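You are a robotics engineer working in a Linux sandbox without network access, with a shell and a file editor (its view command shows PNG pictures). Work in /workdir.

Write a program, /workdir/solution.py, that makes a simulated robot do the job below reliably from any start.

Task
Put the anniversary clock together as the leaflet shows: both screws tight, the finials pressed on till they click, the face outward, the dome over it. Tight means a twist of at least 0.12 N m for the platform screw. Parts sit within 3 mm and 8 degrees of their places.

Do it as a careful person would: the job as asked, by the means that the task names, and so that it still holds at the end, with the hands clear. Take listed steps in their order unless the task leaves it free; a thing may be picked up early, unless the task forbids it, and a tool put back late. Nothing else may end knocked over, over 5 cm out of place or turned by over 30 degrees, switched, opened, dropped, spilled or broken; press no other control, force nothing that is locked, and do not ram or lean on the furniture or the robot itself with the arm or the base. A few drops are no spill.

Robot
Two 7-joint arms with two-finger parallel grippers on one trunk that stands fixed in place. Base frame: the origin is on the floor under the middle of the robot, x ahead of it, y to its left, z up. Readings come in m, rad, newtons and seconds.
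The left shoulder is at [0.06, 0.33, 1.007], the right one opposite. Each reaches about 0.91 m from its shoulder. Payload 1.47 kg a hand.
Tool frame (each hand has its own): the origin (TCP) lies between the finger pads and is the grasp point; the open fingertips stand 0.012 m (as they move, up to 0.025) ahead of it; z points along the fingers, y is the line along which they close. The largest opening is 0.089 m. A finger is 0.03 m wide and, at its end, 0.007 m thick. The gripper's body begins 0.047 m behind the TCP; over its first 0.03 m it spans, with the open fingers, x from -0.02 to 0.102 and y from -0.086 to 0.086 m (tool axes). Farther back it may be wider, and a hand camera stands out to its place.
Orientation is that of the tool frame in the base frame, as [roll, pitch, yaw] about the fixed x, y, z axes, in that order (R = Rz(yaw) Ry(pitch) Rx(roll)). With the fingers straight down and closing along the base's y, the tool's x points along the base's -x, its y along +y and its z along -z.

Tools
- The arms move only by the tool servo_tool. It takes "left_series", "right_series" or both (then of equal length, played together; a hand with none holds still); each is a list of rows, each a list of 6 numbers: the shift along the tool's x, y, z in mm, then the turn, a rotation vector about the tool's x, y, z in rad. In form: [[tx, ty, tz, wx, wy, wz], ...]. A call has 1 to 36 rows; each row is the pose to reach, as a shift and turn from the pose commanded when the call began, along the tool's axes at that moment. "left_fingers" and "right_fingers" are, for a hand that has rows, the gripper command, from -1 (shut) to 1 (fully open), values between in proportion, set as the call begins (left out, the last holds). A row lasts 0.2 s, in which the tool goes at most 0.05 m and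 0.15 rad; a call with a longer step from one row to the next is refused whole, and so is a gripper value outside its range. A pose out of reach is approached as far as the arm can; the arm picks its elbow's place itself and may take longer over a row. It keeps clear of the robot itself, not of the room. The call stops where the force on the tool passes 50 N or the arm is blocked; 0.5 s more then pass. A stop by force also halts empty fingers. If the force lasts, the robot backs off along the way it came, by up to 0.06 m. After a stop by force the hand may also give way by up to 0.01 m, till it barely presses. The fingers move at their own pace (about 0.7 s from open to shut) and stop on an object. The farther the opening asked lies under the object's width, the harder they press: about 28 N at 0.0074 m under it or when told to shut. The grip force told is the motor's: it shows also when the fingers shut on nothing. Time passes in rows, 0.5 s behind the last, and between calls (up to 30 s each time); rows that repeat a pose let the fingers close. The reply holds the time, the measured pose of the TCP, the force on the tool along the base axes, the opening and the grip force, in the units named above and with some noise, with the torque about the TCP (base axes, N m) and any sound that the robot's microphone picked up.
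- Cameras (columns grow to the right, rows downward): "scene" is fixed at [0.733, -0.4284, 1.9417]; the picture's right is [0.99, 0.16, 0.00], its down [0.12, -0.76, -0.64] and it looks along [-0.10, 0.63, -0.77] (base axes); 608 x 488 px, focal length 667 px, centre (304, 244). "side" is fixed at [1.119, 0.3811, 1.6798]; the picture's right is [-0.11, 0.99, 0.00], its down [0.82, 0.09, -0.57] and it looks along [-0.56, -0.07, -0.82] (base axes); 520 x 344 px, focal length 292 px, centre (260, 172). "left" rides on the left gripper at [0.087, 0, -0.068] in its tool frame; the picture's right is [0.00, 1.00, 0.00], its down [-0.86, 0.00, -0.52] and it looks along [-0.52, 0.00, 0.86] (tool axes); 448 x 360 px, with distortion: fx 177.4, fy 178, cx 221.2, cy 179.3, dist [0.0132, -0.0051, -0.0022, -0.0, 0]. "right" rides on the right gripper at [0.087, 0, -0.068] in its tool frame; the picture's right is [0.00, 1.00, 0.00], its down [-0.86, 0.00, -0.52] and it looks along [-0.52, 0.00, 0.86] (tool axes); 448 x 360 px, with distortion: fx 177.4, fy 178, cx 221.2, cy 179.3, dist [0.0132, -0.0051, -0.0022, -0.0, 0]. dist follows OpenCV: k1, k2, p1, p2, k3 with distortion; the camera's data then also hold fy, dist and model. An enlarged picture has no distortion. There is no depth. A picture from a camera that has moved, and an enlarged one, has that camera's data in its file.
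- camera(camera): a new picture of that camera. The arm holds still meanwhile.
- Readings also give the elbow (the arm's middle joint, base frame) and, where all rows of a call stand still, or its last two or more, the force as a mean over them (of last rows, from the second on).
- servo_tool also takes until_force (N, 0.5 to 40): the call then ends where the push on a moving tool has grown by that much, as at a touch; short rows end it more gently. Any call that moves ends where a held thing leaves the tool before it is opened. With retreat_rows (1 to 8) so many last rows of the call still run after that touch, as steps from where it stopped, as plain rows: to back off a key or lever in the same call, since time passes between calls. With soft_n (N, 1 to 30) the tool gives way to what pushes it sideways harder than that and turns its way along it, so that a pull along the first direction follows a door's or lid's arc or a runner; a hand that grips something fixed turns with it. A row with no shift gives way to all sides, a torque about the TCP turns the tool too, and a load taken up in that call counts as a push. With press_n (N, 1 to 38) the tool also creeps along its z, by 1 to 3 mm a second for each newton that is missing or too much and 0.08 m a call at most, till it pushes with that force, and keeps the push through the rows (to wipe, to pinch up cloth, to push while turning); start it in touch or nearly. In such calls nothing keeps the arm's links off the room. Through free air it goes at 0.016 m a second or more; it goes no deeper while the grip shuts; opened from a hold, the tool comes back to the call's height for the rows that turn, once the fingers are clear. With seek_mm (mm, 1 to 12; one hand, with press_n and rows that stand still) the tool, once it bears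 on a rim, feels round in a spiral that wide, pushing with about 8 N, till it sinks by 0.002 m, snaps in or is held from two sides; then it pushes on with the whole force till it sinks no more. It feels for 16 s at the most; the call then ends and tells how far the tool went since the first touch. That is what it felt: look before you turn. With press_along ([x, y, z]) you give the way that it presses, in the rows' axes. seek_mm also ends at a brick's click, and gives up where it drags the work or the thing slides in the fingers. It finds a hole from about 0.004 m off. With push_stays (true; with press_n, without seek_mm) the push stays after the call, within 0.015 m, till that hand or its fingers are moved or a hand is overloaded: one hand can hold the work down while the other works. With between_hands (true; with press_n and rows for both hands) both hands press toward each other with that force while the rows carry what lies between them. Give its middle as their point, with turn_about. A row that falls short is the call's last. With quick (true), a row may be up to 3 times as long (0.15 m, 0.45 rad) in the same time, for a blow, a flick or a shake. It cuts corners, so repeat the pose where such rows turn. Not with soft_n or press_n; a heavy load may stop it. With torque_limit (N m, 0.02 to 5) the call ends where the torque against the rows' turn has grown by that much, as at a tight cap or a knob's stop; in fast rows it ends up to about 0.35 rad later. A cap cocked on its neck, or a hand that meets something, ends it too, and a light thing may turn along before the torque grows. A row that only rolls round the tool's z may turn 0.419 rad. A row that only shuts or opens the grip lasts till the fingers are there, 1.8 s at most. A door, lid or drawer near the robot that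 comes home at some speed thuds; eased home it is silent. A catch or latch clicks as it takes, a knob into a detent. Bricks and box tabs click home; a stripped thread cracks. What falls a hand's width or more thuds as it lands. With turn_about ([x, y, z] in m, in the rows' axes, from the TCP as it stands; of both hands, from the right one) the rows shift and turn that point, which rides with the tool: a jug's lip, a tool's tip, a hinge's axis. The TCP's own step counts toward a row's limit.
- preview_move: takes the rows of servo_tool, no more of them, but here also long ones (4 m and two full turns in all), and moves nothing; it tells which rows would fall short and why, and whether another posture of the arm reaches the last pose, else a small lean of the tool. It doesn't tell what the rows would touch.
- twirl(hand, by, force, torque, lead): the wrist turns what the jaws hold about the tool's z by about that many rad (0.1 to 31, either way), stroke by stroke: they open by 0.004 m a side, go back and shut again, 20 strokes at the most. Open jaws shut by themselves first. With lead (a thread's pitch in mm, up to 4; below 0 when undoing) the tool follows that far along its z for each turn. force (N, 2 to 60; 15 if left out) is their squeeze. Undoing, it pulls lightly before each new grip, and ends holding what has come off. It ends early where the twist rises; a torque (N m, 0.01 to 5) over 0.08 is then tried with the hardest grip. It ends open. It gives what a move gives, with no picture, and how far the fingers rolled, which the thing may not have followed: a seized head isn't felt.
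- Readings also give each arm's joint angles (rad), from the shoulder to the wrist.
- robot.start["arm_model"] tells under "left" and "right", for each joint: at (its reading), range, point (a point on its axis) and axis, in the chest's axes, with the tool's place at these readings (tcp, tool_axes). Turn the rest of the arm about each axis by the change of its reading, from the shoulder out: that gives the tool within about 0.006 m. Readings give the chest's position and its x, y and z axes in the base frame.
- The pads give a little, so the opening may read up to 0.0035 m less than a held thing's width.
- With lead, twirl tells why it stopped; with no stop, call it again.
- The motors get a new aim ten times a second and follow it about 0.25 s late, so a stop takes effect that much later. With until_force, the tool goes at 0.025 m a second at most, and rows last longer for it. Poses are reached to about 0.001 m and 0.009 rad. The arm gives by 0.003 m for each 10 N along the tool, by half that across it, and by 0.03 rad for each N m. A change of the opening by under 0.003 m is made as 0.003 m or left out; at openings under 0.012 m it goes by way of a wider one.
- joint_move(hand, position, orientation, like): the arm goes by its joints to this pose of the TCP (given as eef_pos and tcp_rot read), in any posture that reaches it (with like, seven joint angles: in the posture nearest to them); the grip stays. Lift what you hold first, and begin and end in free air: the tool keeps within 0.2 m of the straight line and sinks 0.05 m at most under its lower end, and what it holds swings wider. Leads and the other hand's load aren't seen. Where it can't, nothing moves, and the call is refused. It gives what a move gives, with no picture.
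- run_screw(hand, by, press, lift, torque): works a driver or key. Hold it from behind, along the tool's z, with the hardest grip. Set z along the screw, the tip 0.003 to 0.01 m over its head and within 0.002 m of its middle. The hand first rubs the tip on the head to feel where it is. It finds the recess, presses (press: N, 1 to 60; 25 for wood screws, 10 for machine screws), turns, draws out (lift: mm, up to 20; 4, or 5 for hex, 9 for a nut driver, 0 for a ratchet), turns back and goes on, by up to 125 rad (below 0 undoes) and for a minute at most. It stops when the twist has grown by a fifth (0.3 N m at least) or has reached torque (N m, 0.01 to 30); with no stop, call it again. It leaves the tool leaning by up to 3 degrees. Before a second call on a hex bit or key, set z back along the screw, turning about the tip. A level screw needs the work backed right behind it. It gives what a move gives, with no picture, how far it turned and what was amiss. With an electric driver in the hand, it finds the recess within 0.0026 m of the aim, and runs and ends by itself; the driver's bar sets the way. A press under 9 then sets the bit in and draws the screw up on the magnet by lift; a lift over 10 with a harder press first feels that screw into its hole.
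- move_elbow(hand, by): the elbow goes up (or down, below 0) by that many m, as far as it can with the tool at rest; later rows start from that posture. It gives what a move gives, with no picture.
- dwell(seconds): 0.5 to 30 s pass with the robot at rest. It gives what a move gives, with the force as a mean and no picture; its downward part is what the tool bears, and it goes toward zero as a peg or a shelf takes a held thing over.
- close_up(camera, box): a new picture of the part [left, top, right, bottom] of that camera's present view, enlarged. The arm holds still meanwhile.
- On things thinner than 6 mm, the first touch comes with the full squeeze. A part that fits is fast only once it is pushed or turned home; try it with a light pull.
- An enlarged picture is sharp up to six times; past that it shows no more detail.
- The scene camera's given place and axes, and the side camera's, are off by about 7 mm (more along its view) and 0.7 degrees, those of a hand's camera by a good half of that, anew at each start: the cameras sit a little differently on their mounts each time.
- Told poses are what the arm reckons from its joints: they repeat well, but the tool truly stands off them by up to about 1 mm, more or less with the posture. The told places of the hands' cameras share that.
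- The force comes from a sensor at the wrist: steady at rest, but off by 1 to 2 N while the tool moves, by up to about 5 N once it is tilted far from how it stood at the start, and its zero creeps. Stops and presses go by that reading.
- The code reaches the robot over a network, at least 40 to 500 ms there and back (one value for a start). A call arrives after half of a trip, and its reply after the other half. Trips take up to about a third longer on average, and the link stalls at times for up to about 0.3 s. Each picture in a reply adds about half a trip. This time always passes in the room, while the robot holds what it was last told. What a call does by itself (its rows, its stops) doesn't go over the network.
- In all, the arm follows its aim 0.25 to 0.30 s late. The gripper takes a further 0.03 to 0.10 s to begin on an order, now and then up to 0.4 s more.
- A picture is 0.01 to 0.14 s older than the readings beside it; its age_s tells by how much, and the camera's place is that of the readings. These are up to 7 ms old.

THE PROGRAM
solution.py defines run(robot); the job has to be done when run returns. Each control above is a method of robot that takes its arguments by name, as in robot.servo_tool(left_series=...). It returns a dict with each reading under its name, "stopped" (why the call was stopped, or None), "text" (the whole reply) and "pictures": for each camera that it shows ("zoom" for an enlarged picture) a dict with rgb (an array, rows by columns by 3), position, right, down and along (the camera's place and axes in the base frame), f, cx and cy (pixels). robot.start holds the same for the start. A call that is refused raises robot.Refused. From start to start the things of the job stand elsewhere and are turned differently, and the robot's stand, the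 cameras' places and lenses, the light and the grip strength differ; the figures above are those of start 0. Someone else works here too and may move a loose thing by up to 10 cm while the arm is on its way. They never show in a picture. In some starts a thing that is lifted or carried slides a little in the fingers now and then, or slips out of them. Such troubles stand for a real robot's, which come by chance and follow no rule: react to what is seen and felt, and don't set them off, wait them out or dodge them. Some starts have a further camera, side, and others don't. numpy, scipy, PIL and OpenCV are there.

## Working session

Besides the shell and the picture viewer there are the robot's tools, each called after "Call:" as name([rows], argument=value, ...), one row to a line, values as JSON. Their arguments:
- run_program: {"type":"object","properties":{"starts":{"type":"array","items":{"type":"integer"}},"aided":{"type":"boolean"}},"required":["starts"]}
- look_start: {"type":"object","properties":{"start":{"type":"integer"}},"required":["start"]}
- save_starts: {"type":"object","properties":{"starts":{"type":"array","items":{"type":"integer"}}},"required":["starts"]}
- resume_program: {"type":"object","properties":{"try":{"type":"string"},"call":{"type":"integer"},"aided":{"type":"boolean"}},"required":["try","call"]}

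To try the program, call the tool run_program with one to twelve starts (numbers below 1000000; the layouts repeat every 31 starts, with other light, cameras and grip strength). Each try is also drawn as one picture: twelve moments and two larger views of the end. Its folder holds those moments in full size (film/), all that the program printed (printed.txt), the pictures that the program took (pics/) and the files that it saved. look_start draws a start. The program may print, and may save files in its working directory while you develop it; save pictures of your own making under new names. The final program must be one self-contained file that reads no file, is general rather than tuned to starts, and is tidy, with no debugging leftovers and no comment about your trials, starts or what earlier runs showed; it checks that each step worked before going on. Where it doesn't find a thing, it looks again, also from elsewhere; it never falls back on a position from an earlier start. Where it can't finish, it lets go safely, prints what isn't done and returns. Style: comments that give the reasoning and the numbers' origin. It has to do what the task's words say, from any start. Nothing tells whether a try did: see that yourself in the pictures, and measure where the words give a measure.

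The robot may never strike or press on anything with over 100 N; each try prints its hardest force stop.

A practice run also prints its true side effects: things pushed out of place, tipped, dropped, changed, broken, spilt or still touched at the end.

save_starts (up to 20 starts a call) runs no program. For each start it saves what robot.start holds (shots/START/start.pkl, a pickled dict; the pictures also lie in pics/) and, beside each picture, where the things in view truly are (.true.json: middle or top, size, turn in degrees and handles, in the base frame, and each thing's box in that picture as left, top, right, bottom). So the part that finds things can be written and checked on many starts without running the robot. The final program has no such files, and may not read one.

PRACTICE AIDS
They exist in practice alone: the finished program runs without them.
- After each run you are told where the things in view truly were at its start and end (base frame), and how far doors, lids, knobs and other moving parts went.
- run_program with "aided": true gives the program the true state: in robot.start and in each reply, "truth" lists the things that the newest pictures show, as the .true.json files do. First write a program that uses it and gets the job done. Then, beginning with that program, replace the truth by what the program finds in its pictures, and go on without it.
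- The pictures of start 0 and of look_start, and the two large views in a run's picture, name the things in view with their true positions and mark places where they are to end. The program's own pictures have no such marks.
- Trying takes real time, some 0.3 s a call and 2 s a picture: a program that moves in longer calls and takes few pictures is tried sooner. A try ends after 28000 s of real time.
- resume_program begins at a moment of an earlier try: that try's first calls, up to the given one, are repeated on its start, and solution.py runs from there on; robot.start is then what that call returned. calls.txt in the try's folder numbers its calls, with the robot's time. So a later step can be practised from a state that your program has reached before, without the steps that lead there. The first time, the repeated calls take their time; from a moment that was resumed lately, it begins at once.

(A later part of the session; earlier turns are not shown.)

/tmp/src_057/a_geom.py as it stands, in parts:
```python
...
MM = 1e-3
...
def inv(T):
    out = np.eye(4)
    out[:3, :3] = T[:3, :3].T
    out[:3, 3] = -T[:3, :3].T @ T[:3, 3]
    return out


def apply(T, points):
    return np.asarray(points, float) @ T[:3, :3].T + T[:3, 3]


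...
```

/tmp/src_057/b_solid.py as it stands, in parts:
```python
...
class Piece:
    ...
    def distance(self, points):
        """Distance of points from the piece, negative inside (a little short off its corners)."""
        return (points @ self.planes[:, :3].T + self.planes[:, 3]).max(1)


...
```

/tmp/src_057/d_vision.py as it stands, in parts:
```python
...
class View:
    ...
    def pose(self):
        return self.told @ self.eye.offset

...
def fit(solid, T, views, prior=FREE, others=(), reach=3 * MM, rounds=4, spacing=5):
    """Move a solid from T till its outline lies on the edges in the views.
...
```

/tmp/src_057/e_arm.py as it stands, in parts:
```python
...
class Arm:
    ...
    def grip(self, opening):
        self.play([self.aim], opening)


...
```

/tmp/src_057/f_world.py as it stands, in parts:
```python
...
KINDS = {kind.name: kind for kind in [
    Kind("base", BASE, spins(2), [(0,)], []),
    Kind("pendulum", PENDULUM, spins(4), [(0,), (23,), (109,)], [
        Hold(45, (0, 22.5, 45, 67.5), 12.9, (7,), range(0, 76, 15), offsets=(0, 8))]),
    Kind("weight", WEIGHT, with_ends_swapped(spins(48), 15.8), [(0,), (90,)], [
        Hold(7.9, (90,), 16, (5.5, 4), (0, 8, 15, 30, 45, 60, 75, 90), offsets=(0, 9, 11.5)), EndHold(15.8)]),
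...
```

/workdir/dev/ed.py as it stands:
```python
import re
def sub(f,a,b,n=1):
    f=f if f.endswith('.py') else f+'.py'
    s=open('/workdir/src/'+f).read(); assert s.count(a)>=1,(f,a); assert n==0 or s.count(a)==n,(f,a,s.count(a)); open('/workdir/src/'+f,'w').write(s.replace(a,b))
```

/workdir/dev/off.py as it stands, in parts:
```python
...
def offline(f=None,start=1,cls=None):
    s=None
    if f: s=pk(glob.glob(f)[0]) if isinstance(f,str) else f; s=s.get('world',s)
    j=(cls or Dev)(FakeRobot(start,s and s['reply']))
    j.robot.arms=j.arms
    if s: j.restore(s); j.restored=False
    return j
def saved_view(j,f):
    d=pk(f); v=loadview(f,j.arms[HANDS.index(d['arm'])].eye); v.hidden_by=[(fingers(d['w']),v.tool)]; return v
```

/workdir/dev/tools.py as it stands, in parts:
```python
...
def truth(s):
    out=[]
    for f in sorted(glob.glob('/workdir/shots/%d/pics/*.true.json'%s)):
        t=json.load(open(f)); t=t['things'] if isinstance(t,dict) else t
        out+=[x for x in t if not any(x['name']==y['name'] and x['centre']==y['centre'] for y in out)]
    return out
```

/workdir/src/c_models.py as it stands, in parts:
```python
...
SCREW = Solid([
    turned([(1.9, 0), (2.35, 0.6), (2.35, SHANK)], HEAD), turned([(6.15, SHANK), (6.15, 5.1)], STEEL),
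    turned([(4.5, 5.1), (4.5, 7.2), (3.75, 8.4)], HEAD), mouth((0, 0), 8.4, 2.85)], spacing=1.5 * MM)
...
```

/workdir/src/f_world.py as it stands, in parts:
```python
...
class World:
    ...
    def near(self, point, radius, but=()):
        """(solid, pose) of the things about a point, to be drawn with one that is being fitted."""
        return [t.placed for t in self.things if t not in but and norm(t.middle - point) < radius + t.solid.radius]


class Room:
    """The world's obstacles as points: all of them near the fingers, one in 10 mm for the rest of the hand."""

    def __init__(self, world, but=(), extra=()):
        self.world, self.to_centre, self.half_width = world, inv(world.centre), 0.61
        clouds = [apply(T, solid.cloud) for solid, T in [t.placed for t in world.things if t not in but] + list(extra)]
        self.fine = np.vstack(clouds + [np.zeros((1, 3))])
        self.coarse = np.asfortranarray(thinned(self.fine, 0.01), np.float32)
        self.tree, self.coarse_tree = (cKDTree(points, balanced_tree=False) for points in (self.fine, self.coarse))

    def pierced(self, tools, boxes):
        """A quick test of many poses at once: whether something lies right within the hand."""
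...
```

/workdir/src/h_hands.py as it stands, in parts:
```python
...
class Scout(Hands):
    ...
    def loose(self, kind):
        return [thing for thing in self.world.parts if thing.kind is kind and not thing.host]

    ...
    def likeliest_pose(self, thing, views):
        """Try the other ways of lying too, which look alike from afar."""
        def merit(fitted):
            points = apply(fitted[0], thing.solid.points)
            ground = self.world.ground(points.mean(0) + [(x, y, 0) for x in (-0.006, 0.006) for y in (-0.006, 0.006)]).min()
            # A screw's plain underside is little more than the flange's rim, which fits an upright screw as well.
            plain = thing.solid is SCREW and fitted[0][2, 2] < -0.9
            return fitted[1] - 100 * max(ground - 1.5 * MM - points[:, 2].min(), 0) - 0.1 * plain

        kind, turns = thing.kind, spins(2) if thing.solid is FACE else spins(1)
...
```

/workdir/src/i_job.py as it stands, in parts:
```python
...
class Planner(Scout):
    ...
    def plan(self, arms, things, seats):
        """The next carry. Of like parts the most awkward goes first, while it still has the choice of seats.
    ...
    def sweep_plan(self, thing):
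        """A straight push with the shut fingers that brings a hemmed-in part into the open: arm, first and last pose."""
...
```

```bash
cd /workdir; ls runs/057_start3/ | grep -E 'n07[2-9].*jpg|n09.*jpg' | tr '\n' ' '; sed -n 364,386p runs/057_start3/log.txt | grep -v " jm " | cut -c1-100
```

```text
n0721_examine_screw0.jpg n0721_examine_screw1.jpg n0799_pan0.jpg n0799_pan1.jpg n0799_pan2.jpg n0799_pan3.jpg n0799_pan4.jpg n0799_pan5.jpg n0911_pan0.jpg n0911_pan1.jpg n0911_pan2.jpg n0911_pan3.jpg n0911_pan4.jpg n0911_pan5.jpg n0929_baseturn_bit0.jpg n0929_baseturn_bit1.jpg n0929_baseturn_bit2.jpg n0937_examine_screw0.jpg n0937_examine_screw1.jpg n0940_examine_screw0.jpg n0940_examine_screw1.jpg n0940_examine_screw2.jpg #723 t=1061 step fit the screw (1 to go)
#799 t=1107 survey table 0.7399 
      base [603.  36. 788.] t0 
      dome [ 766. -178.  845.] t0 
      movement [ 732. -343.  770.] t0 
      screwdriver [ 590. -160.  761.] t82 
      finial [ 644. -246.  754.] t90 
      finial [ 758. -298.  754.] t91 
      screw [659. 421. 752.] t0 
      face [767. 316. 776.] t2
#814 t=1137 base turn bit [602.4  36.7 804.7] tilt 0.0 0.806 [ 0.87  0.43 -0.13  0.95 -0.44  2.46]
```

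```bash
cd /workdir; export OMP_NUM_THREADS=1 OPENBLAS_NUM_THREADS=1; cat > /tmp/u1.py <<'E'
__name__='x'
exec(open('/workdir/dev/t8.py').read())
np.set_printoptions(precision=4)
print([(x['name'],np.round(x['centre'],4),x['tilt']) for x in truth(3) if 'screw' in x['name'] or 'finial' in x['name']])
j=offline('/workdir/runs/057_start3/s0723*',3,P)
b=j.world.boards[1]; print(b.pose)
th=j.loose(KINDS['screw'])[0]
ims=[]
for k in (0,1):
    v=saved_view(j,'/workdir/runs/057_start3/n0721_examine_screw%d.pkl'%k)
    ims+= [v.rgb[:,:,::-1],overlay2(v,[b.placed,th.placed])]
cv2.imwrite('/tmp/a.png',np.vstack([np.hstack(ims[:2]),np.hstack(ims[2:])]))
E
python /tmp/u1.py
```

```text
[('platform screw', array([ 0.576, -0.088,  0.752]), 0), ('platform screw', array([ 0.58 , -0.312,  0.752]), 46), ('finial', array([ 0.757, -0.297,  0.754]), 90), ('finial', array([ 0.644, -0.245,  0.754]), 90)]
[[ 0.0002  1.     -0.      0.6804]
 [-1.      0.0002  0.0006 -0.2198]
 [ 0.0006  0.      1.      0.7478]
 [ 0.      0.      0.      1.    ]]
```

View /tmp/a.png

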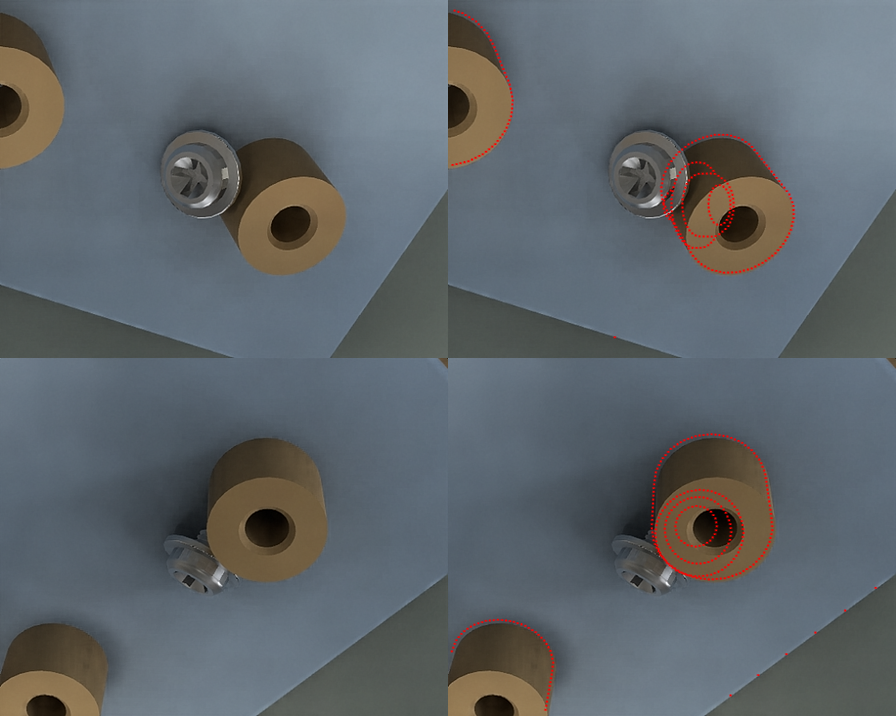

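```bash
cd /workdir; cat src/b_solid.py | sed -n 1,87p; sed -n 60,200p src/d_vision.py
```

```text
# ---------------------------------------------------------------- solids made of convex pieces

BRASS, STEEL, HOLE, BLACK, BLUE, WOOD, HEAD, DIAL, OTHER, NOTHING = range(10)


class Piece:
    """A convex solid of one stuff, from points in mm."""

    def __init__(self, points, stuff):
        hull = ConvexHull(np.asarray(points, float) * MM)
        self.points = hull.points[hull.vertices]
        keep = np.unique(hull.equations.round(5), axis=0, return_index=True)[1]
        self.planes = hull.equations[keep]
        self.middle = (self.points.min(0) + self.points.max(0)) / 2
        self.radius = np.linalg.norm(self.points - self.middle, axis=1).max()
        self.stuff = stuff

    def entry(self, origin, rays):
        """How far along each ray it enters the piece (inf where it misses)."""
        out = np.full(len(rays), np.inf)
        to = self.middle - origin
        near = np.flatnonzero(to @ to - (rays @ to) ** 2 < self.radius ** 2)
        if len(near):
            slope = rays[near] @ self.planes[:, :3].T
            t = -(self.planes[:, :3] @ origin + self.planes[:, 3]) / np.where(slope == 0, 1e-12, slope)
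            enter = np.where(slope < 0, t, -np.inf).max(1)
            leave = np.where(slope >= 0, t, np.inf).min(1)
            out[near] = np.where((enter < leave) & (enter > 0), enter, np.inf)
        return out

    def distance(self, points):
        """Distance of points from the piece, negative inside (a little short off its corners)."""
        return (points @ self.planes[:, :3].T + self.planes[:, 3]).max(1)


def turned(profile, stuff=BRASS, at=(0, 0), sides=24):
    """A convex turned piece from (radius, height) pairs."""
    a = np.arange(sides) * 2 * np.pi / sides
    return Piece([(at[0] + r * np.cos(t), at[1] + r * np.sin(t), z) for r, z in profile for t in a], stuff)


def block(x, y, z, stuff=BRASS, yaw=0.0):
    """A box; a single number for an extent means from minus to plus that."""
    spans = [(-s, s) if np.isscalar(s) else s for s in (x, y, z)]
    return Piece(apply(turn(z=yaw), list(itertools.product(*spans))), stuff)


def pin(at, foot, top, radius=1.8):
    return turned([(radius, foot), (radius, top - 0.7), (radius - 0.7, top)], STEEL, at, 16)


def mouth(at, z, radius):
    """The dark opening of a hole: a film on the face at height z."""
    return turned([(radius, z - 0.04), (radius, z + 0.04)], HOLE, at, 16)


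def thinned(points, spacing):
    """One point for each cube of that size."""
    return points[np.unique(np.floor(points / spacing).astype(np.int64) @ [1, 10 ** 5, 10 ** 10], return_index=True)[1]]


def skin(piece, spacing):
    """Points all over a piece's surface."""
    out = [piece.points]
    for a, b, c in piece.points[ConvexHull(piece.points).simplices]:
        n = int(max(norm(a - b), norm(b - c), norm(c - a)) / spacing * 1.4) + 1
        i, j = np.triu_indices(n + 1)
        out.append(a + np.outer(i, b - a) / n + np.outer(n - j, c - a) / n)
    return thinned(np.vstack(out), spacing)


class Solid:
    """Pieces that show in a picture, and clear ones that are only in the way."""

    def __init__(self, pieces, clear=(), spacing=2 * MM):
        self.pieces, self.clear, self.spacing = list(pieces), list(clear), spacing
        self.points = np.vstack([p.points for p in self.pieces + self.clear])
        self.low, self.high = self.points.min(0), self.points.max(0)
        self.middle = (self.low + self.high) / 2
        self.radius = np.linalg.norm(self.points - self.middle, axis=1).max()

    def cloud(self):
        bulk = [p for p in self.pieces + self.clear if p.stuff != HOLE]
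        return thinned(np.vstack([skin(p, self.spacing) for p in bulk]), self.spacing)


def outline(view, solid, T, others, spacing):
    """Visible points on the borders of a solid's pieces: place, outward normal, stuff within and without."""
    to_camera = inv(view.pose) @ T
    places, normals, owners = [], [], []
    for k, piece in enumerate(solid.pieces):
        uv = view.pixels(apply(to_camera, piece.points))
        ring = cv2.convexHull(uv.astype(np.float32), returnPoints=False)[:, 0]
        after = np.roll(ring, -1)
        sides = uv[after] - uv[ring]
        lengths = np.maximum(np.hypot(*sides.T), 1e-9)
        ends = np.cumsum(lengths)
        s = np.linspace(0, ends[-1], int(np.clip(ends[-1] / spacing, 8, 400)), endpoint=False) + 0.5
        i = np.minimum(np.searchsorted(ends, s), len(ring) - 1)
        share = (1 - (ends[i] - s) / lengths[i])[:, None]
        places.append(piece.points[ring[i]] * (1 - share) + piece.points[after[i]] * share)
        normals.append(sides[i, ::-1] * [1, -1] / lengths[i, None])
        owners.append(np.full(len(s), k))
    places, normals, owners = np.vstack(places), np.vstack(normals), np.concatenate(owners)
    uv = view.pixels(apply(to_camera, places))
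    keep = view.inside(uv, 3)
    places, normals, owners, uv = places[keep], normals[keep], owners[keep], uv[keep]
    n = len(uv)
    piece, stuff, depth = first_hits(view, np.vstack([uv - normals, uv + 2 * normals]),
                                     [(solid, T), *others, *view.hidden_by])
    foreign_in_front = (piece[n:] >= len(solid.pieces)) & (depth[n:] < depth[:n] + 2 * MM)
    shows = (stuff[:n] != stuff[n:]) | (depth[n:] > depth[:n] + 6 * MM) & (piece[n:] >= len(solid.pieces))
    keep = (piece[:n] == owners) & shows & (stuff[:n] != OTHER) & ~foreign_in_front
    return places[keep], normals[keep], stuff[:n][keep], stuff[n:][keep]


def edge_strength(change, within, without):
    """How well each outward change of (yellow, light, red) suits a border between these stuffs."""
    yellow, light, red = change[..., 0], change[..., 1], change[..., 2]
    any_change = np.sqrt(yellow ** 2 + light ** 2 + red ** 2)
    within, without = within[:, None], without[:, None]
    return np.select(
        [within == without, within == HOLE, without == HOLE, within == BRASS, within == BLACK, within == BLUE,
         without == BRASS, (within == WOOD) & (without == BLUE)],
        [any_change / 2, light, -light, -yellow, light, yellow, yellow, -yellow], any_change)


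def changes_across(image, uv, normals, steps):
    """How the image changes along each normal at these steps (pixels), as a mean of three lanes."""
    steps = np.r_[steps[0] - 1, steps, steps[-1] + 1]
    profile = 0
    for aside in (-1.2, 0, 1.2):
        at = (uv + aside * normals[:, ::-1] * [1, -1])[:, None] + steps[:, None] * normals[:, None]
        profile = profile + cv2.remap(image, at.astype(np.float32), None, cv2.INTER_LINEAR,
                                      borderMode=cv2.BORDER_REPLICATE) / 3
    return profile[:, 2:] - profile[:, :-2]


def best_peak(strength, steps, merit):
    """Place (to a fraction of a step) and height of each row's peak of highest merit."""
    a, b, c = strength[:, :-2], strength[:, 1:-1], strength[:, 2:]
    merit = np.where((b >= a) & (b > c), merit[:, 1:-1], 0)
    i, k = np.arange(len(strength)), merit.argmax(1)
    a, b, c = a[i, k], b[i, k], c[i, k]
    fine = np.clip(0.5 * (a - c) / np.minimum(a - 2 * b + c, -1e-9), -0.5, 0.5)
    return steps[1:-1][k] + fine, np.where(merit[i, k] > 0, b, 0)


def find_edges(view, uv, normals, within, without, reach):
    """Offset (pixels, along the normal) and strength of the likeliest edge within reach of each point."""
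    steps = np.arange(-reach - 1, reach + 2.0)
    strength = edge_strength(changes_across(view.tones, uv, normals, steps), within, without)
    # Strong edges count alike (0.08 is a clear one), so that of two the nearer is taken.
    offset, strength = best_peak(strength, steps, np.tanh(strength / 0.08) * np.exp(-0.8 * (steps / reach) ** 2))
    # Ratios draw a blurred edge toward its dark side, so its exact place is taken from the plain
    # colours: for brass from the blue, of which brass has little in light and shade alike.
    steps = np.arange(-3.0, 4.0)
    change = changes_across(view.smooth, uv + offset[:, None] * normals, normals, steps)
    plain = np.where(((within == BRASS) & (without != BRASS))[:, None], change[..., 2], np.linalg.norm(change, axis=2))
    fine, height = best_peak(plain, steps, plain)
    return offset + np.where(height > 4, fine, 0), strength


def edge_equations(view, T, border, reach):
    """Residuals, weights and their derivatives by the solid's pose and by the camera's offset."""
    places, normals, within, without = border
    to_camera = inv(view.pose) @ T
    P = apply(to_camera, places)
    uv = view.pixels(P)
    offset, strength = find_edges(view, uv, normals, within, without, reach)
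    slope = np.c_[normals, -((uv - view.centre) * normals).sum(1) / view.f] * view.f / P[:, 2:]
    local = slope @ to_camera[:3, :3]
    weight = np.clip((strength - 0.012) / 0.04, 0, 1)
    return offset, weight, np.c_[local, np.cross(places, local)], -np.c_[slope, np.cross(P, slope)]


def pixels_per_metre(view, point):
    return view.f / max(apply(inv(view.pose), point)[2], 0.02)


def belief(doubt, axes=np.eye(4)):
    """Inverse covariance of a solid's pose, from doubts (m, rad) in axes that are given in the solid's frame."""
    R, p = axes[:3, :3].T, axes[:3, 3]
    A = np.block([[R, R @ np.cross(np.eye(3), p).T], [np.zeros((3, 3)), R]]) / np.asarray(doubt)[:, None]
    return A.T @ A


FREE = belief([0.005, 0.005, 0.005, 0.3, 0.3, 0.3])
FLAT = belief([0.005, 0.005, 0.005, 1e-3, 1e-3, 0.3])


def weighed_edges(view, T, solid, border, reach, progress):
    """Edge equations of one view, looking less far for edges as the fit goes on.

    All points of a view err together by about 0.06 mm or 0.2 pixels, however many there are.
    """
    scale = pixels_per_metre(view, apply(T, solid.middle))
    far = max(reach * scale, 3)
    span = int(min(far * (3 / far) ** progress, 40))
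    offset, weight, by_pose, by_eye = edge_equations(view, T, border, span)
    found = (np.abs(offset) < max(1.5, 0.25 * MM * scale)) & (weight > 0.15)
    weight = weight / (1 + (offset / (0.3 * span)) ** 2) * 2 / (max(len(weight), 40) * max(0.2, 6e-5 * scale) ** 2)
    return offset, weight, by_pose, by_eye, found


def fit(solid, T, views, prior=FREE, others=(), reach=3 * MM, rounds=4, spacing=5):
    """Move a solid from T till its outline lies on the edges in the views.

    Returns the pose, and the share of the outline that has an edge under it.
    """
    guess, share = T, 0.0
    for k in range(rounds):
        borders = [(v, outline(v, solid, T, others, spacing)) for v in views]
        borders = [(v, b) for v, b in borders if len(b[0]) > 3]
        if not borders:
            return T, 0.0
        for _ in range(3):
            H, g, hits = prior.copy(), -prior @ to_row(inv(guess) @ T), []
            for view, border in borders:
                offset, weight, J, _, found = weighed_edges(view, T, solid, border, reach, k / max(rounds - 1, 1))
                H += J.T @ (J * weight[:, None])
                g += J.T @ (weight * offset)
                hits.append(found)
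            T = T @ from_row(np.linalg.solve(H, g))
            share = float(np.concatenate(hits).mean())
    return T, share
```

```bash
cd /workdir; cat src/g_find.py
```

```text
# ---------------------------------------------------------------- finding things on the table

class Chart:
    """A level square as a picture: its columns run along the base's x, its rows along y."""

    def __init__(self, centre, half, step):
        self.step, self.z, self.n = step, centre[2], 2 * int(half / step) + 1
        self.corner = np.array(centre[:2]) - step * (self.n // 2)

    def place(self, pixels):
        pixels = np.asarray(pixels, float)
        return np.concatenate([self.corner + self.step * pixels, np.full((*pixels.shape[:-1], 1), self.z)], -1)

    def places(self):
        return self.place(np.stack(np.meshgrid(np.arange(self.n), np.arange(self.n)), -1))

    def about(self, point, half):
        """The rows and columns round a point."""
        column, row = np.clip((point[:2] - self.corner) / self.step, 0, self.n - 1)
        return tuple(slice(max(int(c - half / self.step), 0), int(c + half / self.step) + 1) for c in (row, column))

    def lay(self, view, image):
        """An image of that view, as if all that it shows were painted on the square; zero where it shows nothing."""
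        return cv2.remap(image, view.project(self.places).astype(np.float32), None, cv2.INTER_LINEAR)

    def cast(self, view, points):
        """Where points come to lie in such an image."""
        eye = view.pose[:3, 3]
        on_square = eye + (points - eye) * ((self.z - eye[2]) / np.minimum(points[:, 2:] - eye[2], -0.02))
        return (on_square[:, :2] - self.corner) / self.step


def paint(image, pixels, value, margin=0):
    ring = cv2.convexHull((np.clip(pixels, -3e4, 3e4) * 16).astype(np.int32))
    cv2.fillConvexPoly(image, ring, value, cv2.LINE_8, 4)
    if margin:
        cv2.polylines(image, [ring], True, value, max(int(2 * margin), 1), cv2.LINE_8, 4)


def grown(mask, by):
    size = 2 * int(round(by)) + 1
    return cv2.dilate(mask.astype(np.uint8), cv2.getStructuringElement(cv2.MORPH_ELLIPSE, (size, size))) > 0


def blueness(view):
    """From 0 to 1. Blue exceeds red by 0.14 of their sum on the boards, and by 0.02 at most on table and walls."""
    r, _, b = cv2.split(view.smooth)
    ratio = (b - r) / (b + r + 16)
    return np.clip((ratio - np.percentile(ratio, 70) - 0.03) / 0.05, 0, 1)


def find_boards(views, height):
    """Poses of the left and the right board, to about 10 mm; None unless both show."""
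    chart = Chart([0.5, 0, height], 1.0, 5 * MM)
    blue = np.max([chart.lay(view, blueness(view)) for view in views], axis=0)
    small = Chart([0, 0, 0], 0.23, chart.step)
    yaws, scores = np.radians(np.arange(0, 90, 2)), []
    for yaw in yaws:
        out = (np.abs(apply(turn(z=-yaw), small.places))[..., :2].max(-1) - 0.1325).astype(np.float32)
        inside, rim = out < 0, (out > 0) & (out < 0.03)
        scores.append(cv2.filter2D(blue, -1, np.float32(inside / inside.sum() - rim / rim.sum())))
    score, found = np.max(scores, axis=0), []
    for _ in range(2):
        row, column = np.unravel_index(score.argmax(), score.shape)
        if score[row, column] < 0.35:
            return None
        found.append((chart.place([column, row]), yaws[np.array(scores)[:, row, column].argmax()], score[row, column]))
        score[lengths(chart.places - found[-1][0]) < 0.27] = 0
    left, right = sorted(found, key=lambda board: -azimuth(board[0]))
    return [max((shift(*place) @ turn(z=yaw) @ quarter for quarter in spins(4)), key=lambda T: T[:3, 0] @ (right[0] - left[0]))
            for place, yaw, _ in (left, right)]


def match_kernel(image, chart, half, shape, yaws):
    """The best score and pose of a level pattern; shape gives its weights from x and y in its own frame."""
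    places, best = Chart([0, 0, 0], half, chart.step).places, (-np.inf, None)
    for yaw in yaws:
        x, y, _ = np.moveaxis(apply(turn(z=-yaw), places), -1, 0)
        within, without = shape(x, y)
        scores = cv2.filter2D(image, -1, np.float32(within / within.sum() - without / without.sum()),
                              borderType=cv2.BORDER_CONSTANT)
        if scores.max() > best[0]:
            best = scores.max(), shift(*chart.place(np.unravel_index(scores.argmax(), scores.shape)[::-1])) @ turn(z=yaw)
    return best


def rough_poses(kind, steps=1):
    """The ways in which a part may be met with, so many times 15 degrees apart."""
    rests = list(kind.rests) + {
        "face": [np.eye(4)],    # in its holder
        "platform": [raised(kind.rests[0], 0.0095), kind.resting(10), kind.resting(20, 90)]}.get(kind.name, [])
    return [yaw @ rest for rest in rests for yaw in ROUND[:1 if kind.round and abs(rest[2, 2]) > 0.999 else None:steps]]


class Search:
    """Views laid onto one chart of the table, in which parts are told by their silhouettes.

    What stands out from the ground is its redness, (r - g) / (r + g). Counted from the green table's,
    it is -0.02 on the boards, 0.035 on steel and paper and over 0.07 on brass and wood.
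    """

    def __init__(self, world, views, centre, half, step):
        self.world, self.chart = world, Chart([*centre[:2], world.table + 4 * MM], half, step)
        self.views, self.red, self.open = views, [], []
        for view in views:
            # The hand fills the picture from 9 degrees under the camera's axis down.
            shown = view.rgb.any(2) & (np.arange(view.size[1])[:, None] < view.centre[1] + 0.16 * view.f)
            steep = lengths(self.chart.places - view.pose[:3, 3]) < 1.7 * (view.pose[2, 3] - self.chart.z)
            red = self.chart.lay(view, view.tones[..., 2]) - view.eye.table_red
            # The table's own tint drifts by up to 0.02 with the angle of view.
            cells = cv2.resize(red, None, fx=step / 0.009, fy=step / 0.009, interpolation=cv2.INTER_AREA)
            self.red.append(red - cv2.resize(np.clip(ndimage.percentile_filter(cells, 30, 9), -0.003, 0.02), red.shape))
            self.open.append(np.float32((self.chart.lay(view, np.float32(shown)) > 0.99) & steep))

    def keep_to(self, top, leaflet=None):
        """Heed only what lies within this outline of the table's top, and not under the leaflet's easel."""
        mask = np.zeros_like(self.open[0])
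        paint(mask, (top - self.chart.corner) / self.chart.step, 1)
        if leaflet:
            mask = np.float32(~grown(mask == 0, 0.008 / self.chart.step))    # the outline may take in a strip of floor
            easel = apply(leaflet.pose, [(s * x, y, 0) for s in SIDES for x, y in ((0.21, 0), (0.28, 0.03), (0.4, 0.4))])
            paint(mask, (easel[:, :2] - self.chart.corner) / self.chart.step, 0)
        self.open = [weights * mask for weights in self.open]

    def explain(self, thing, margin=2 * MM):
        """From now on, pass over the pixels that a known thing accounts for."""
        for view, red, weights in zip(self.views, self.red, self.open):
            for glass in thing.solid.clear:    # it tints what lies behind it
                tint = np.zeros_like(red)
                paint(tint, self.chart.cast(view, apply(thing.pose, glass.points)), 0.011)
                red += tint
            left = np.ones_like(weights)
            for piece in thing.solid.pieces:
                ground = piece.stuff == BLUE
                paint(left, self.chart.cast(view, apply(thing.pose, piece.points)), int(ground),
                      0 if ground else margin / self.chart.step)
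            weights *= left

    def clues(self, k, steel, window=np.s_[:]):
        """+1 where view k shows that stuff, -1 where it shows bare ground, 0 where it can't tell."""
        scale = ([0.008, 0.028, 0.06, 0.09], [-1, 1, 1, -0.5]) if steel else ([0.008, 0.03, 0.07], [-1, 0.7, 1])
        return np.float32(np.interp(self.red[k][window], *scale) * self.open[k][window])

    def mean_red(self):
        return np.float32(sum(np.clip(red, -0.03, 0.06) * weights for red, weights in zip(self.red, self.open))
                          / np.maximum(sum(self.open), 1))

    # ------------------------------------------------------------ the large things

    def table_top(self):
        """Round the largest patch that is neither reddish, as floor and walls are, nor dark in any view."""
        other = sum(self.open) == 0
        for view, red, weights in zip(self.views, self.red, self.open):
            light = self.chart.lay(view, view.smooth[..., 1])
            other |= (weights > 0) & ((red > 0.015) | (light < 0.55 * np.median(light[weights > 0])))
        bare = np.uint8(~grown(cv2.medianBlur(np.uint8(other), 3), 0.01 / self.chart.step))
        # The boards stand on it, and their wooden edges must not cut it in two.
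        boards = np.vstack([apply(board.pose, board.solid.points) for board in self.world.boards])
        paint(bare, (boards[:, :2] - self.chart.corner) / self.chart.step, 1, 0.022 / self.chart.step)
        labels, _ = ndimage.label(bare)
        largest = grown(labels == np.bincount(labels[labels > 0]).argmax(), 0.008 / self.chart.step)
        return self.chart.place(cv2.convexHull(cv2.findNonZero(np.uint8(largest)))[:, 0])[:, :2]

    def leaflet(self):
        """By its lower edge: paper behind it, and bare table before it and beyond its ends."""
        def shape(x, y):
            sheet = (np.abs(x) < 0.21) & (y > 0) & (y < 0.025)
            return sheet, (np.abs(x) < 0.25) & (np.abs(y) < 0.025) & ~sheet

        facing = azimuth(self.world.centre[:3, 0])
        score, pose = match_kernel(self.mean_red(), self.chart, 0.26, shape, facing + np.radians(np.arange(-30, 31, 1.5)))
        prior = belief([0.02, 0.01, 0.002, 0.03, 0.002, 0.05])
        return score > 0.02 and Thing(LEAFLET, fit(LEAFLET, raised(pose, -4 * MM), self.views, prior, (), 0.015, spacing=10)[0])

    def dome(self):
        """By the brass ring at its foot; the glass hardly shows."""
        def shape(x, y):
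            off = np.abs(np.hypot(x, y) - 0.063)
            return off < 0.002, (off > 0.005) & (off < 0.009)

        score, pose = match_kernel(self.mean_red(), self.chart, 0.075, shape, [0])
        pose[2, 3] = self.world.ground(apply(pose, DOME.points)).max()
        pose, share = fit(DOME, pose, self.views_of(pose[:3, 3], 0.06), reach=0.01, rounds=6)
        return score > 0.008 and share > 0.3 and part("dome", pose)

    # ------------------------------------------------------------ the parts

    def agreement(self, places):
        """From -1 to 1: how much the views agree that something not yet explained is at these places."""
        total, count = 0, 0
        for view, red, weights in zip(self.views, self.red, self.open):
            at = np.float32(self.chart.cast(view, places.reshape(-1, 3)).reshape(*places.shape[:-1], 2))
            red, weights = (cv2.remap(image, at, None, cv2.INTER_LINEAR) for image in (red, weights))
            total, count = total + np.clip((red - 0.018) / 0.01, -1, 1) * weights, count + weights
        return np.float32(total / np.maximum(count, 1.4))

    def stands_alone(self, point):
        """Up to 2: how clearly something shows within 2 mm of a point, and nothing 10 mm from it."""
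        within, without = self.agreement(point + np.multiply.outer([0.002, 0.01], ROUND[:, :3, 0])).mean(1)
        return within - without

    def sites(self):
        """Where the views agree on something low over the ground, the bulkiest first."""
        step, sites = self.chart.step, []
        for height in (4 * MM, 22 * MM):
            places = self.chart.places.copy()
            places[..., 2] = self.world.ground(places) + height
            filled = np.float32(cv2.GaussianBlur(self.agreement(places), (0, 0), 1.5 * MM / step) > 0.5)
            bulk = cv2.GaussianBlur(filled, (0, 0), 6 * MM / step) * filled
            peaks, found = (bulk == ndimage.maximum_filter(bulk, int(0.014 / step))) & (bulk > 0.06), []
            for place in places[peaks][np.argsort(-bulk[peaks])]:
                found += [place] * all(norm(place - other) > 0.008 for other in found)
            sites += found
        return sites

    def views_of(self, point, radius):
        """The nearest three views in which something round a point is still open to question."""
        window = self.chart.about(point, radius)
        views = [view for view, weights in zip(self.views, self.open) if weights[window].mean() > 0.15]
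        return sorted(views, key=lambda view: norm(view.pose[:3, 3] - point))[:3]

    def match(self, solid, poses, reach):
        """The best of these poses, each shifted by up to reach: by what area the views favour it, and the pose."""
        chart, r, best = self.chart, int(reach / self.chart.step), (0.0, None)
        middle = apply(poses[0], solid.middle)
        shown = [self.views.index(view) for view in self.views_of(middle, solid.radius)]
        window = chart.about(middle, 2.5 * solid.radius + reach + 0.01)
        corner = np.array([window[1].start, window[0].start])
        clues = {k: self.clues(k, solid is SCREW, window) for k in shown}
        pieces = [piece for piece in solid.pieces if piece.stuff != HOLE]
        points, cuts = np.vstack([piece.points for piece in pieces]), np.cumsum([len(piece.points) for piece in pieces])
        for T in poses:
            gain = np.zeros((2 * r + 1,) * 2)
            for k in shown:
                pixels = chart.cast(self.views[k], apply(T, points)) - corner
                low, high = np.floor(pixels.min(0)).astype(int), np.ceil(pixels.max(0)).astype(int) + 1
                if (low >= r).all() and (high + r <= clues[k].shape[::-1]).all():
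                    mask = np.zeros((high - low)[::-1], np.float32)
                    for ring in np.split(pixels - low, cuts[:-1]):
                        paint(mask, ring, 1)
                    gain += cv2.matchTemplate(clues[k][low[1] - r:high[1] + r, low[0] - r:high[0] + r], mask, cv2.TM_CCORR)
            gain *= chart.step ** 2 / max(len(shown), 1)
            if gain.max() > best[0]:
                row, column = np.unravel_index(gain.argmax(), gain.shape)
                best = gain.max(), shift((column - r) * chart.step, (row - r) * chart.step) @ T
        return best

    def identify(self, site, kinds):
        """The part that accounts best for what shows at a site, if its edges bear it out."""
        foot, rivals = shift(*site[:2], self.world.ground(site)), []
        for kind in kinds:
            solid = kind.solid
            _, T = self.match(solid, [foot @ pose for pose in rough_poses(kind)], 0.6 * solid.radius + 4 * MM)
            if T is not None:
                about = shift(*apply(T, solid.middle))
                # Near a board's edge it may stand at either height.
                grounds = np.unique(self.world.ground((about @ spins(8) @ shift(x=0.008))[:, :3, 3]))
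                rivals.append((*self.match(solid, [raised(about @ turn(z=a) @ inv(about) @ T, ground - foot[2, 3])
                                                   for a in (0, -0.09, 0.09) for ground in grounds], 7 * MM), kind))
        best = 0.0, None
        for gain, T, kind in sorted(rivals, key=lambda rival: -rival[0]):
            if gain > max(best[0], 15 * MM ** 2):
                middle, small = apply(T, kind.solid.middle), kind.solid.radius < 0.02
                prior = belief([0.004, 0.004, 0.0006] + [0.03 if small else 0.3] * 2 + [0.3], inv(T) @ shift(*middle))
                T, share = fit(kind.solid, T, self.views_of(middle, kind.solid.radius), prior,
                               self.world.near(middle, kind.solid.radius + 0.06), 5 * MM, spacing=3)
                if share > 0.35 and gain * share ** 2 > best[0]:
                    best = gain * share ** 2, part(kind.name, T, share)
        # From afar, steel has hardly an edge on the grey table; but it shows as a lone spot.
        thing, screw, spot = best[1], KINDS["screw"], 0.3 * self.stands_alone(site)
        if not thing and screw in kinds and spot > 0.42:
            thing = part("screw", foot @ screw.rests[0], spot)
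        if thing and thing.kind is screw:
            thing.share = max(thing.share, spot)
        return thing

    def parts(self, kinds):
        """Find one part after another; the caller explains each before it asks for the next."""
        for site in self.sites():
            for _ in range(3):
                near = site + Chart([0, 0, 0], 2 * MM, MM).places
                thing = self.agreement(near).mean() > 0.3 and self.identify(site, kinds)
                if not thing:
                    break
                yield thing
```

```bash
cd /workdir; export OMP_NUM_THREADS=1 OPENBLAS_NUM_THREADS=1; python - <<'E'
exec(open('/workdir/dev/ed.py').read())
sub('f_world','''

class Room:
''','''
    def overlap(self, thing, pose):
        """How deep a part at this pose would stick in the things about it."""
        points = apply(pose, thing.solid.points)
        return max((-piece.distance(apply(inv(T), points)).min() for solid, T in self.near(points[0], 0.02, [thing])
                    for piece in solid.pieces), default=0.0)


class Room:
''')
sub('h_hands','''            # A screw's plain underside is little more than the flange's rim, which fits an upright screw as well.
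            plain = thing.solid is SCREW and fitted[0][2, 2] < -0.9
            return fitted[1] - 100 * max(ground - 1.5 * MM - points[:, 2].min(), 0) - 0.1 * plain
''','''            sunk, plain = ground - points[:, 2].min(), False
            if thing.solid is SCREW:
                # Hidden within a holder, it would need hardly an edge to fit. And its plain underside is little
                # more than the flange's rim, which fits an upright screw as well.
                sunk, plain = max(sunk, self.world.overlap(thing, fitted[0])), fitted[0][2, 2] < -0.9
            return fitted[1] - 100 * max(sunk - 1.5 * MM, 0) - 0.1 * plain
''')
E
cat > /tmp/u1.py <<'E'
__name__='x'
exec(open('/workdir/dev/t8.py').read())
np.set_printoptions(precision=4)
for f in ('s0167','s0302','s0490','s0712'):
    j=offline('/workdir/runs/057_start3/%s*'%f,3,P)
    print([((p.middle*1000).round(1),p.pose[:3,2].round(2)) for p in j.loose(KINDS['screw'])])
b=j.world.boards[1]
th=j.loose(KINDS['screw'])[0]
vs=[saved_view(j,'/workdir/runs/057_start3/n0721_examine_screw%d.pkl'%k) for k in (0,1)]
for V in (vs,vs+vs[:1]):
  t0=time.time(); T,sh=j.likeliest_pose(th,V); print(apply(T,SCREW.middle)*1000,T[:3,2],sh,time.time()-t0)
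th.pose=T
cv2.imwrite('/tmp/a.png',np.hstack([overlay2(v,[th.placed],[b.placed]) for v in vs]))
VERBOSE=1
p=j.plan(j.arms,[th],[q for q in j.screws if not q.thing]); print(p.cost,p.seat,p.grip and p.grip.rough); print(j.sweep_plan(th) is not None)
E
python /tmp/u1.py
```

```text
[(array([576.4, -88. , 752.1]), array([-0.35,  0.61,  0.71])), (array([ 582. , -313.2,  752.3]), array([-0.21, -0.69,  0.69]))]
[(array([576.7, -87.6, 751.3]), array([0.35, 0.64, 0.69])), (array([ 579.4, -314.5,  752.7]), array([-0.6 , -0.39,  0.7 ]))]
[(array([575.8, -88.4, 751.4]), array([0.42, 0.58, 0.7 ])), (array([ 579.3, -316.6,  751.9]), array([0.69, 0.2 , 0.7 ]))]
[(array([ 579.3, -316.6,  751.9]), array([0.69, 0.2 , 0.7 ]))]
[ 578.5461 -317.8922  750.23  ] [-0.1959 -0.8084  0.5551] 0.29002647832020484 1.3537395000457764
[ 579.6416 -312.5036  752.4699] [-0.0796  0.7206  0.6888] 0.8352059925093633 4.563115358352661
inf None None
True
```

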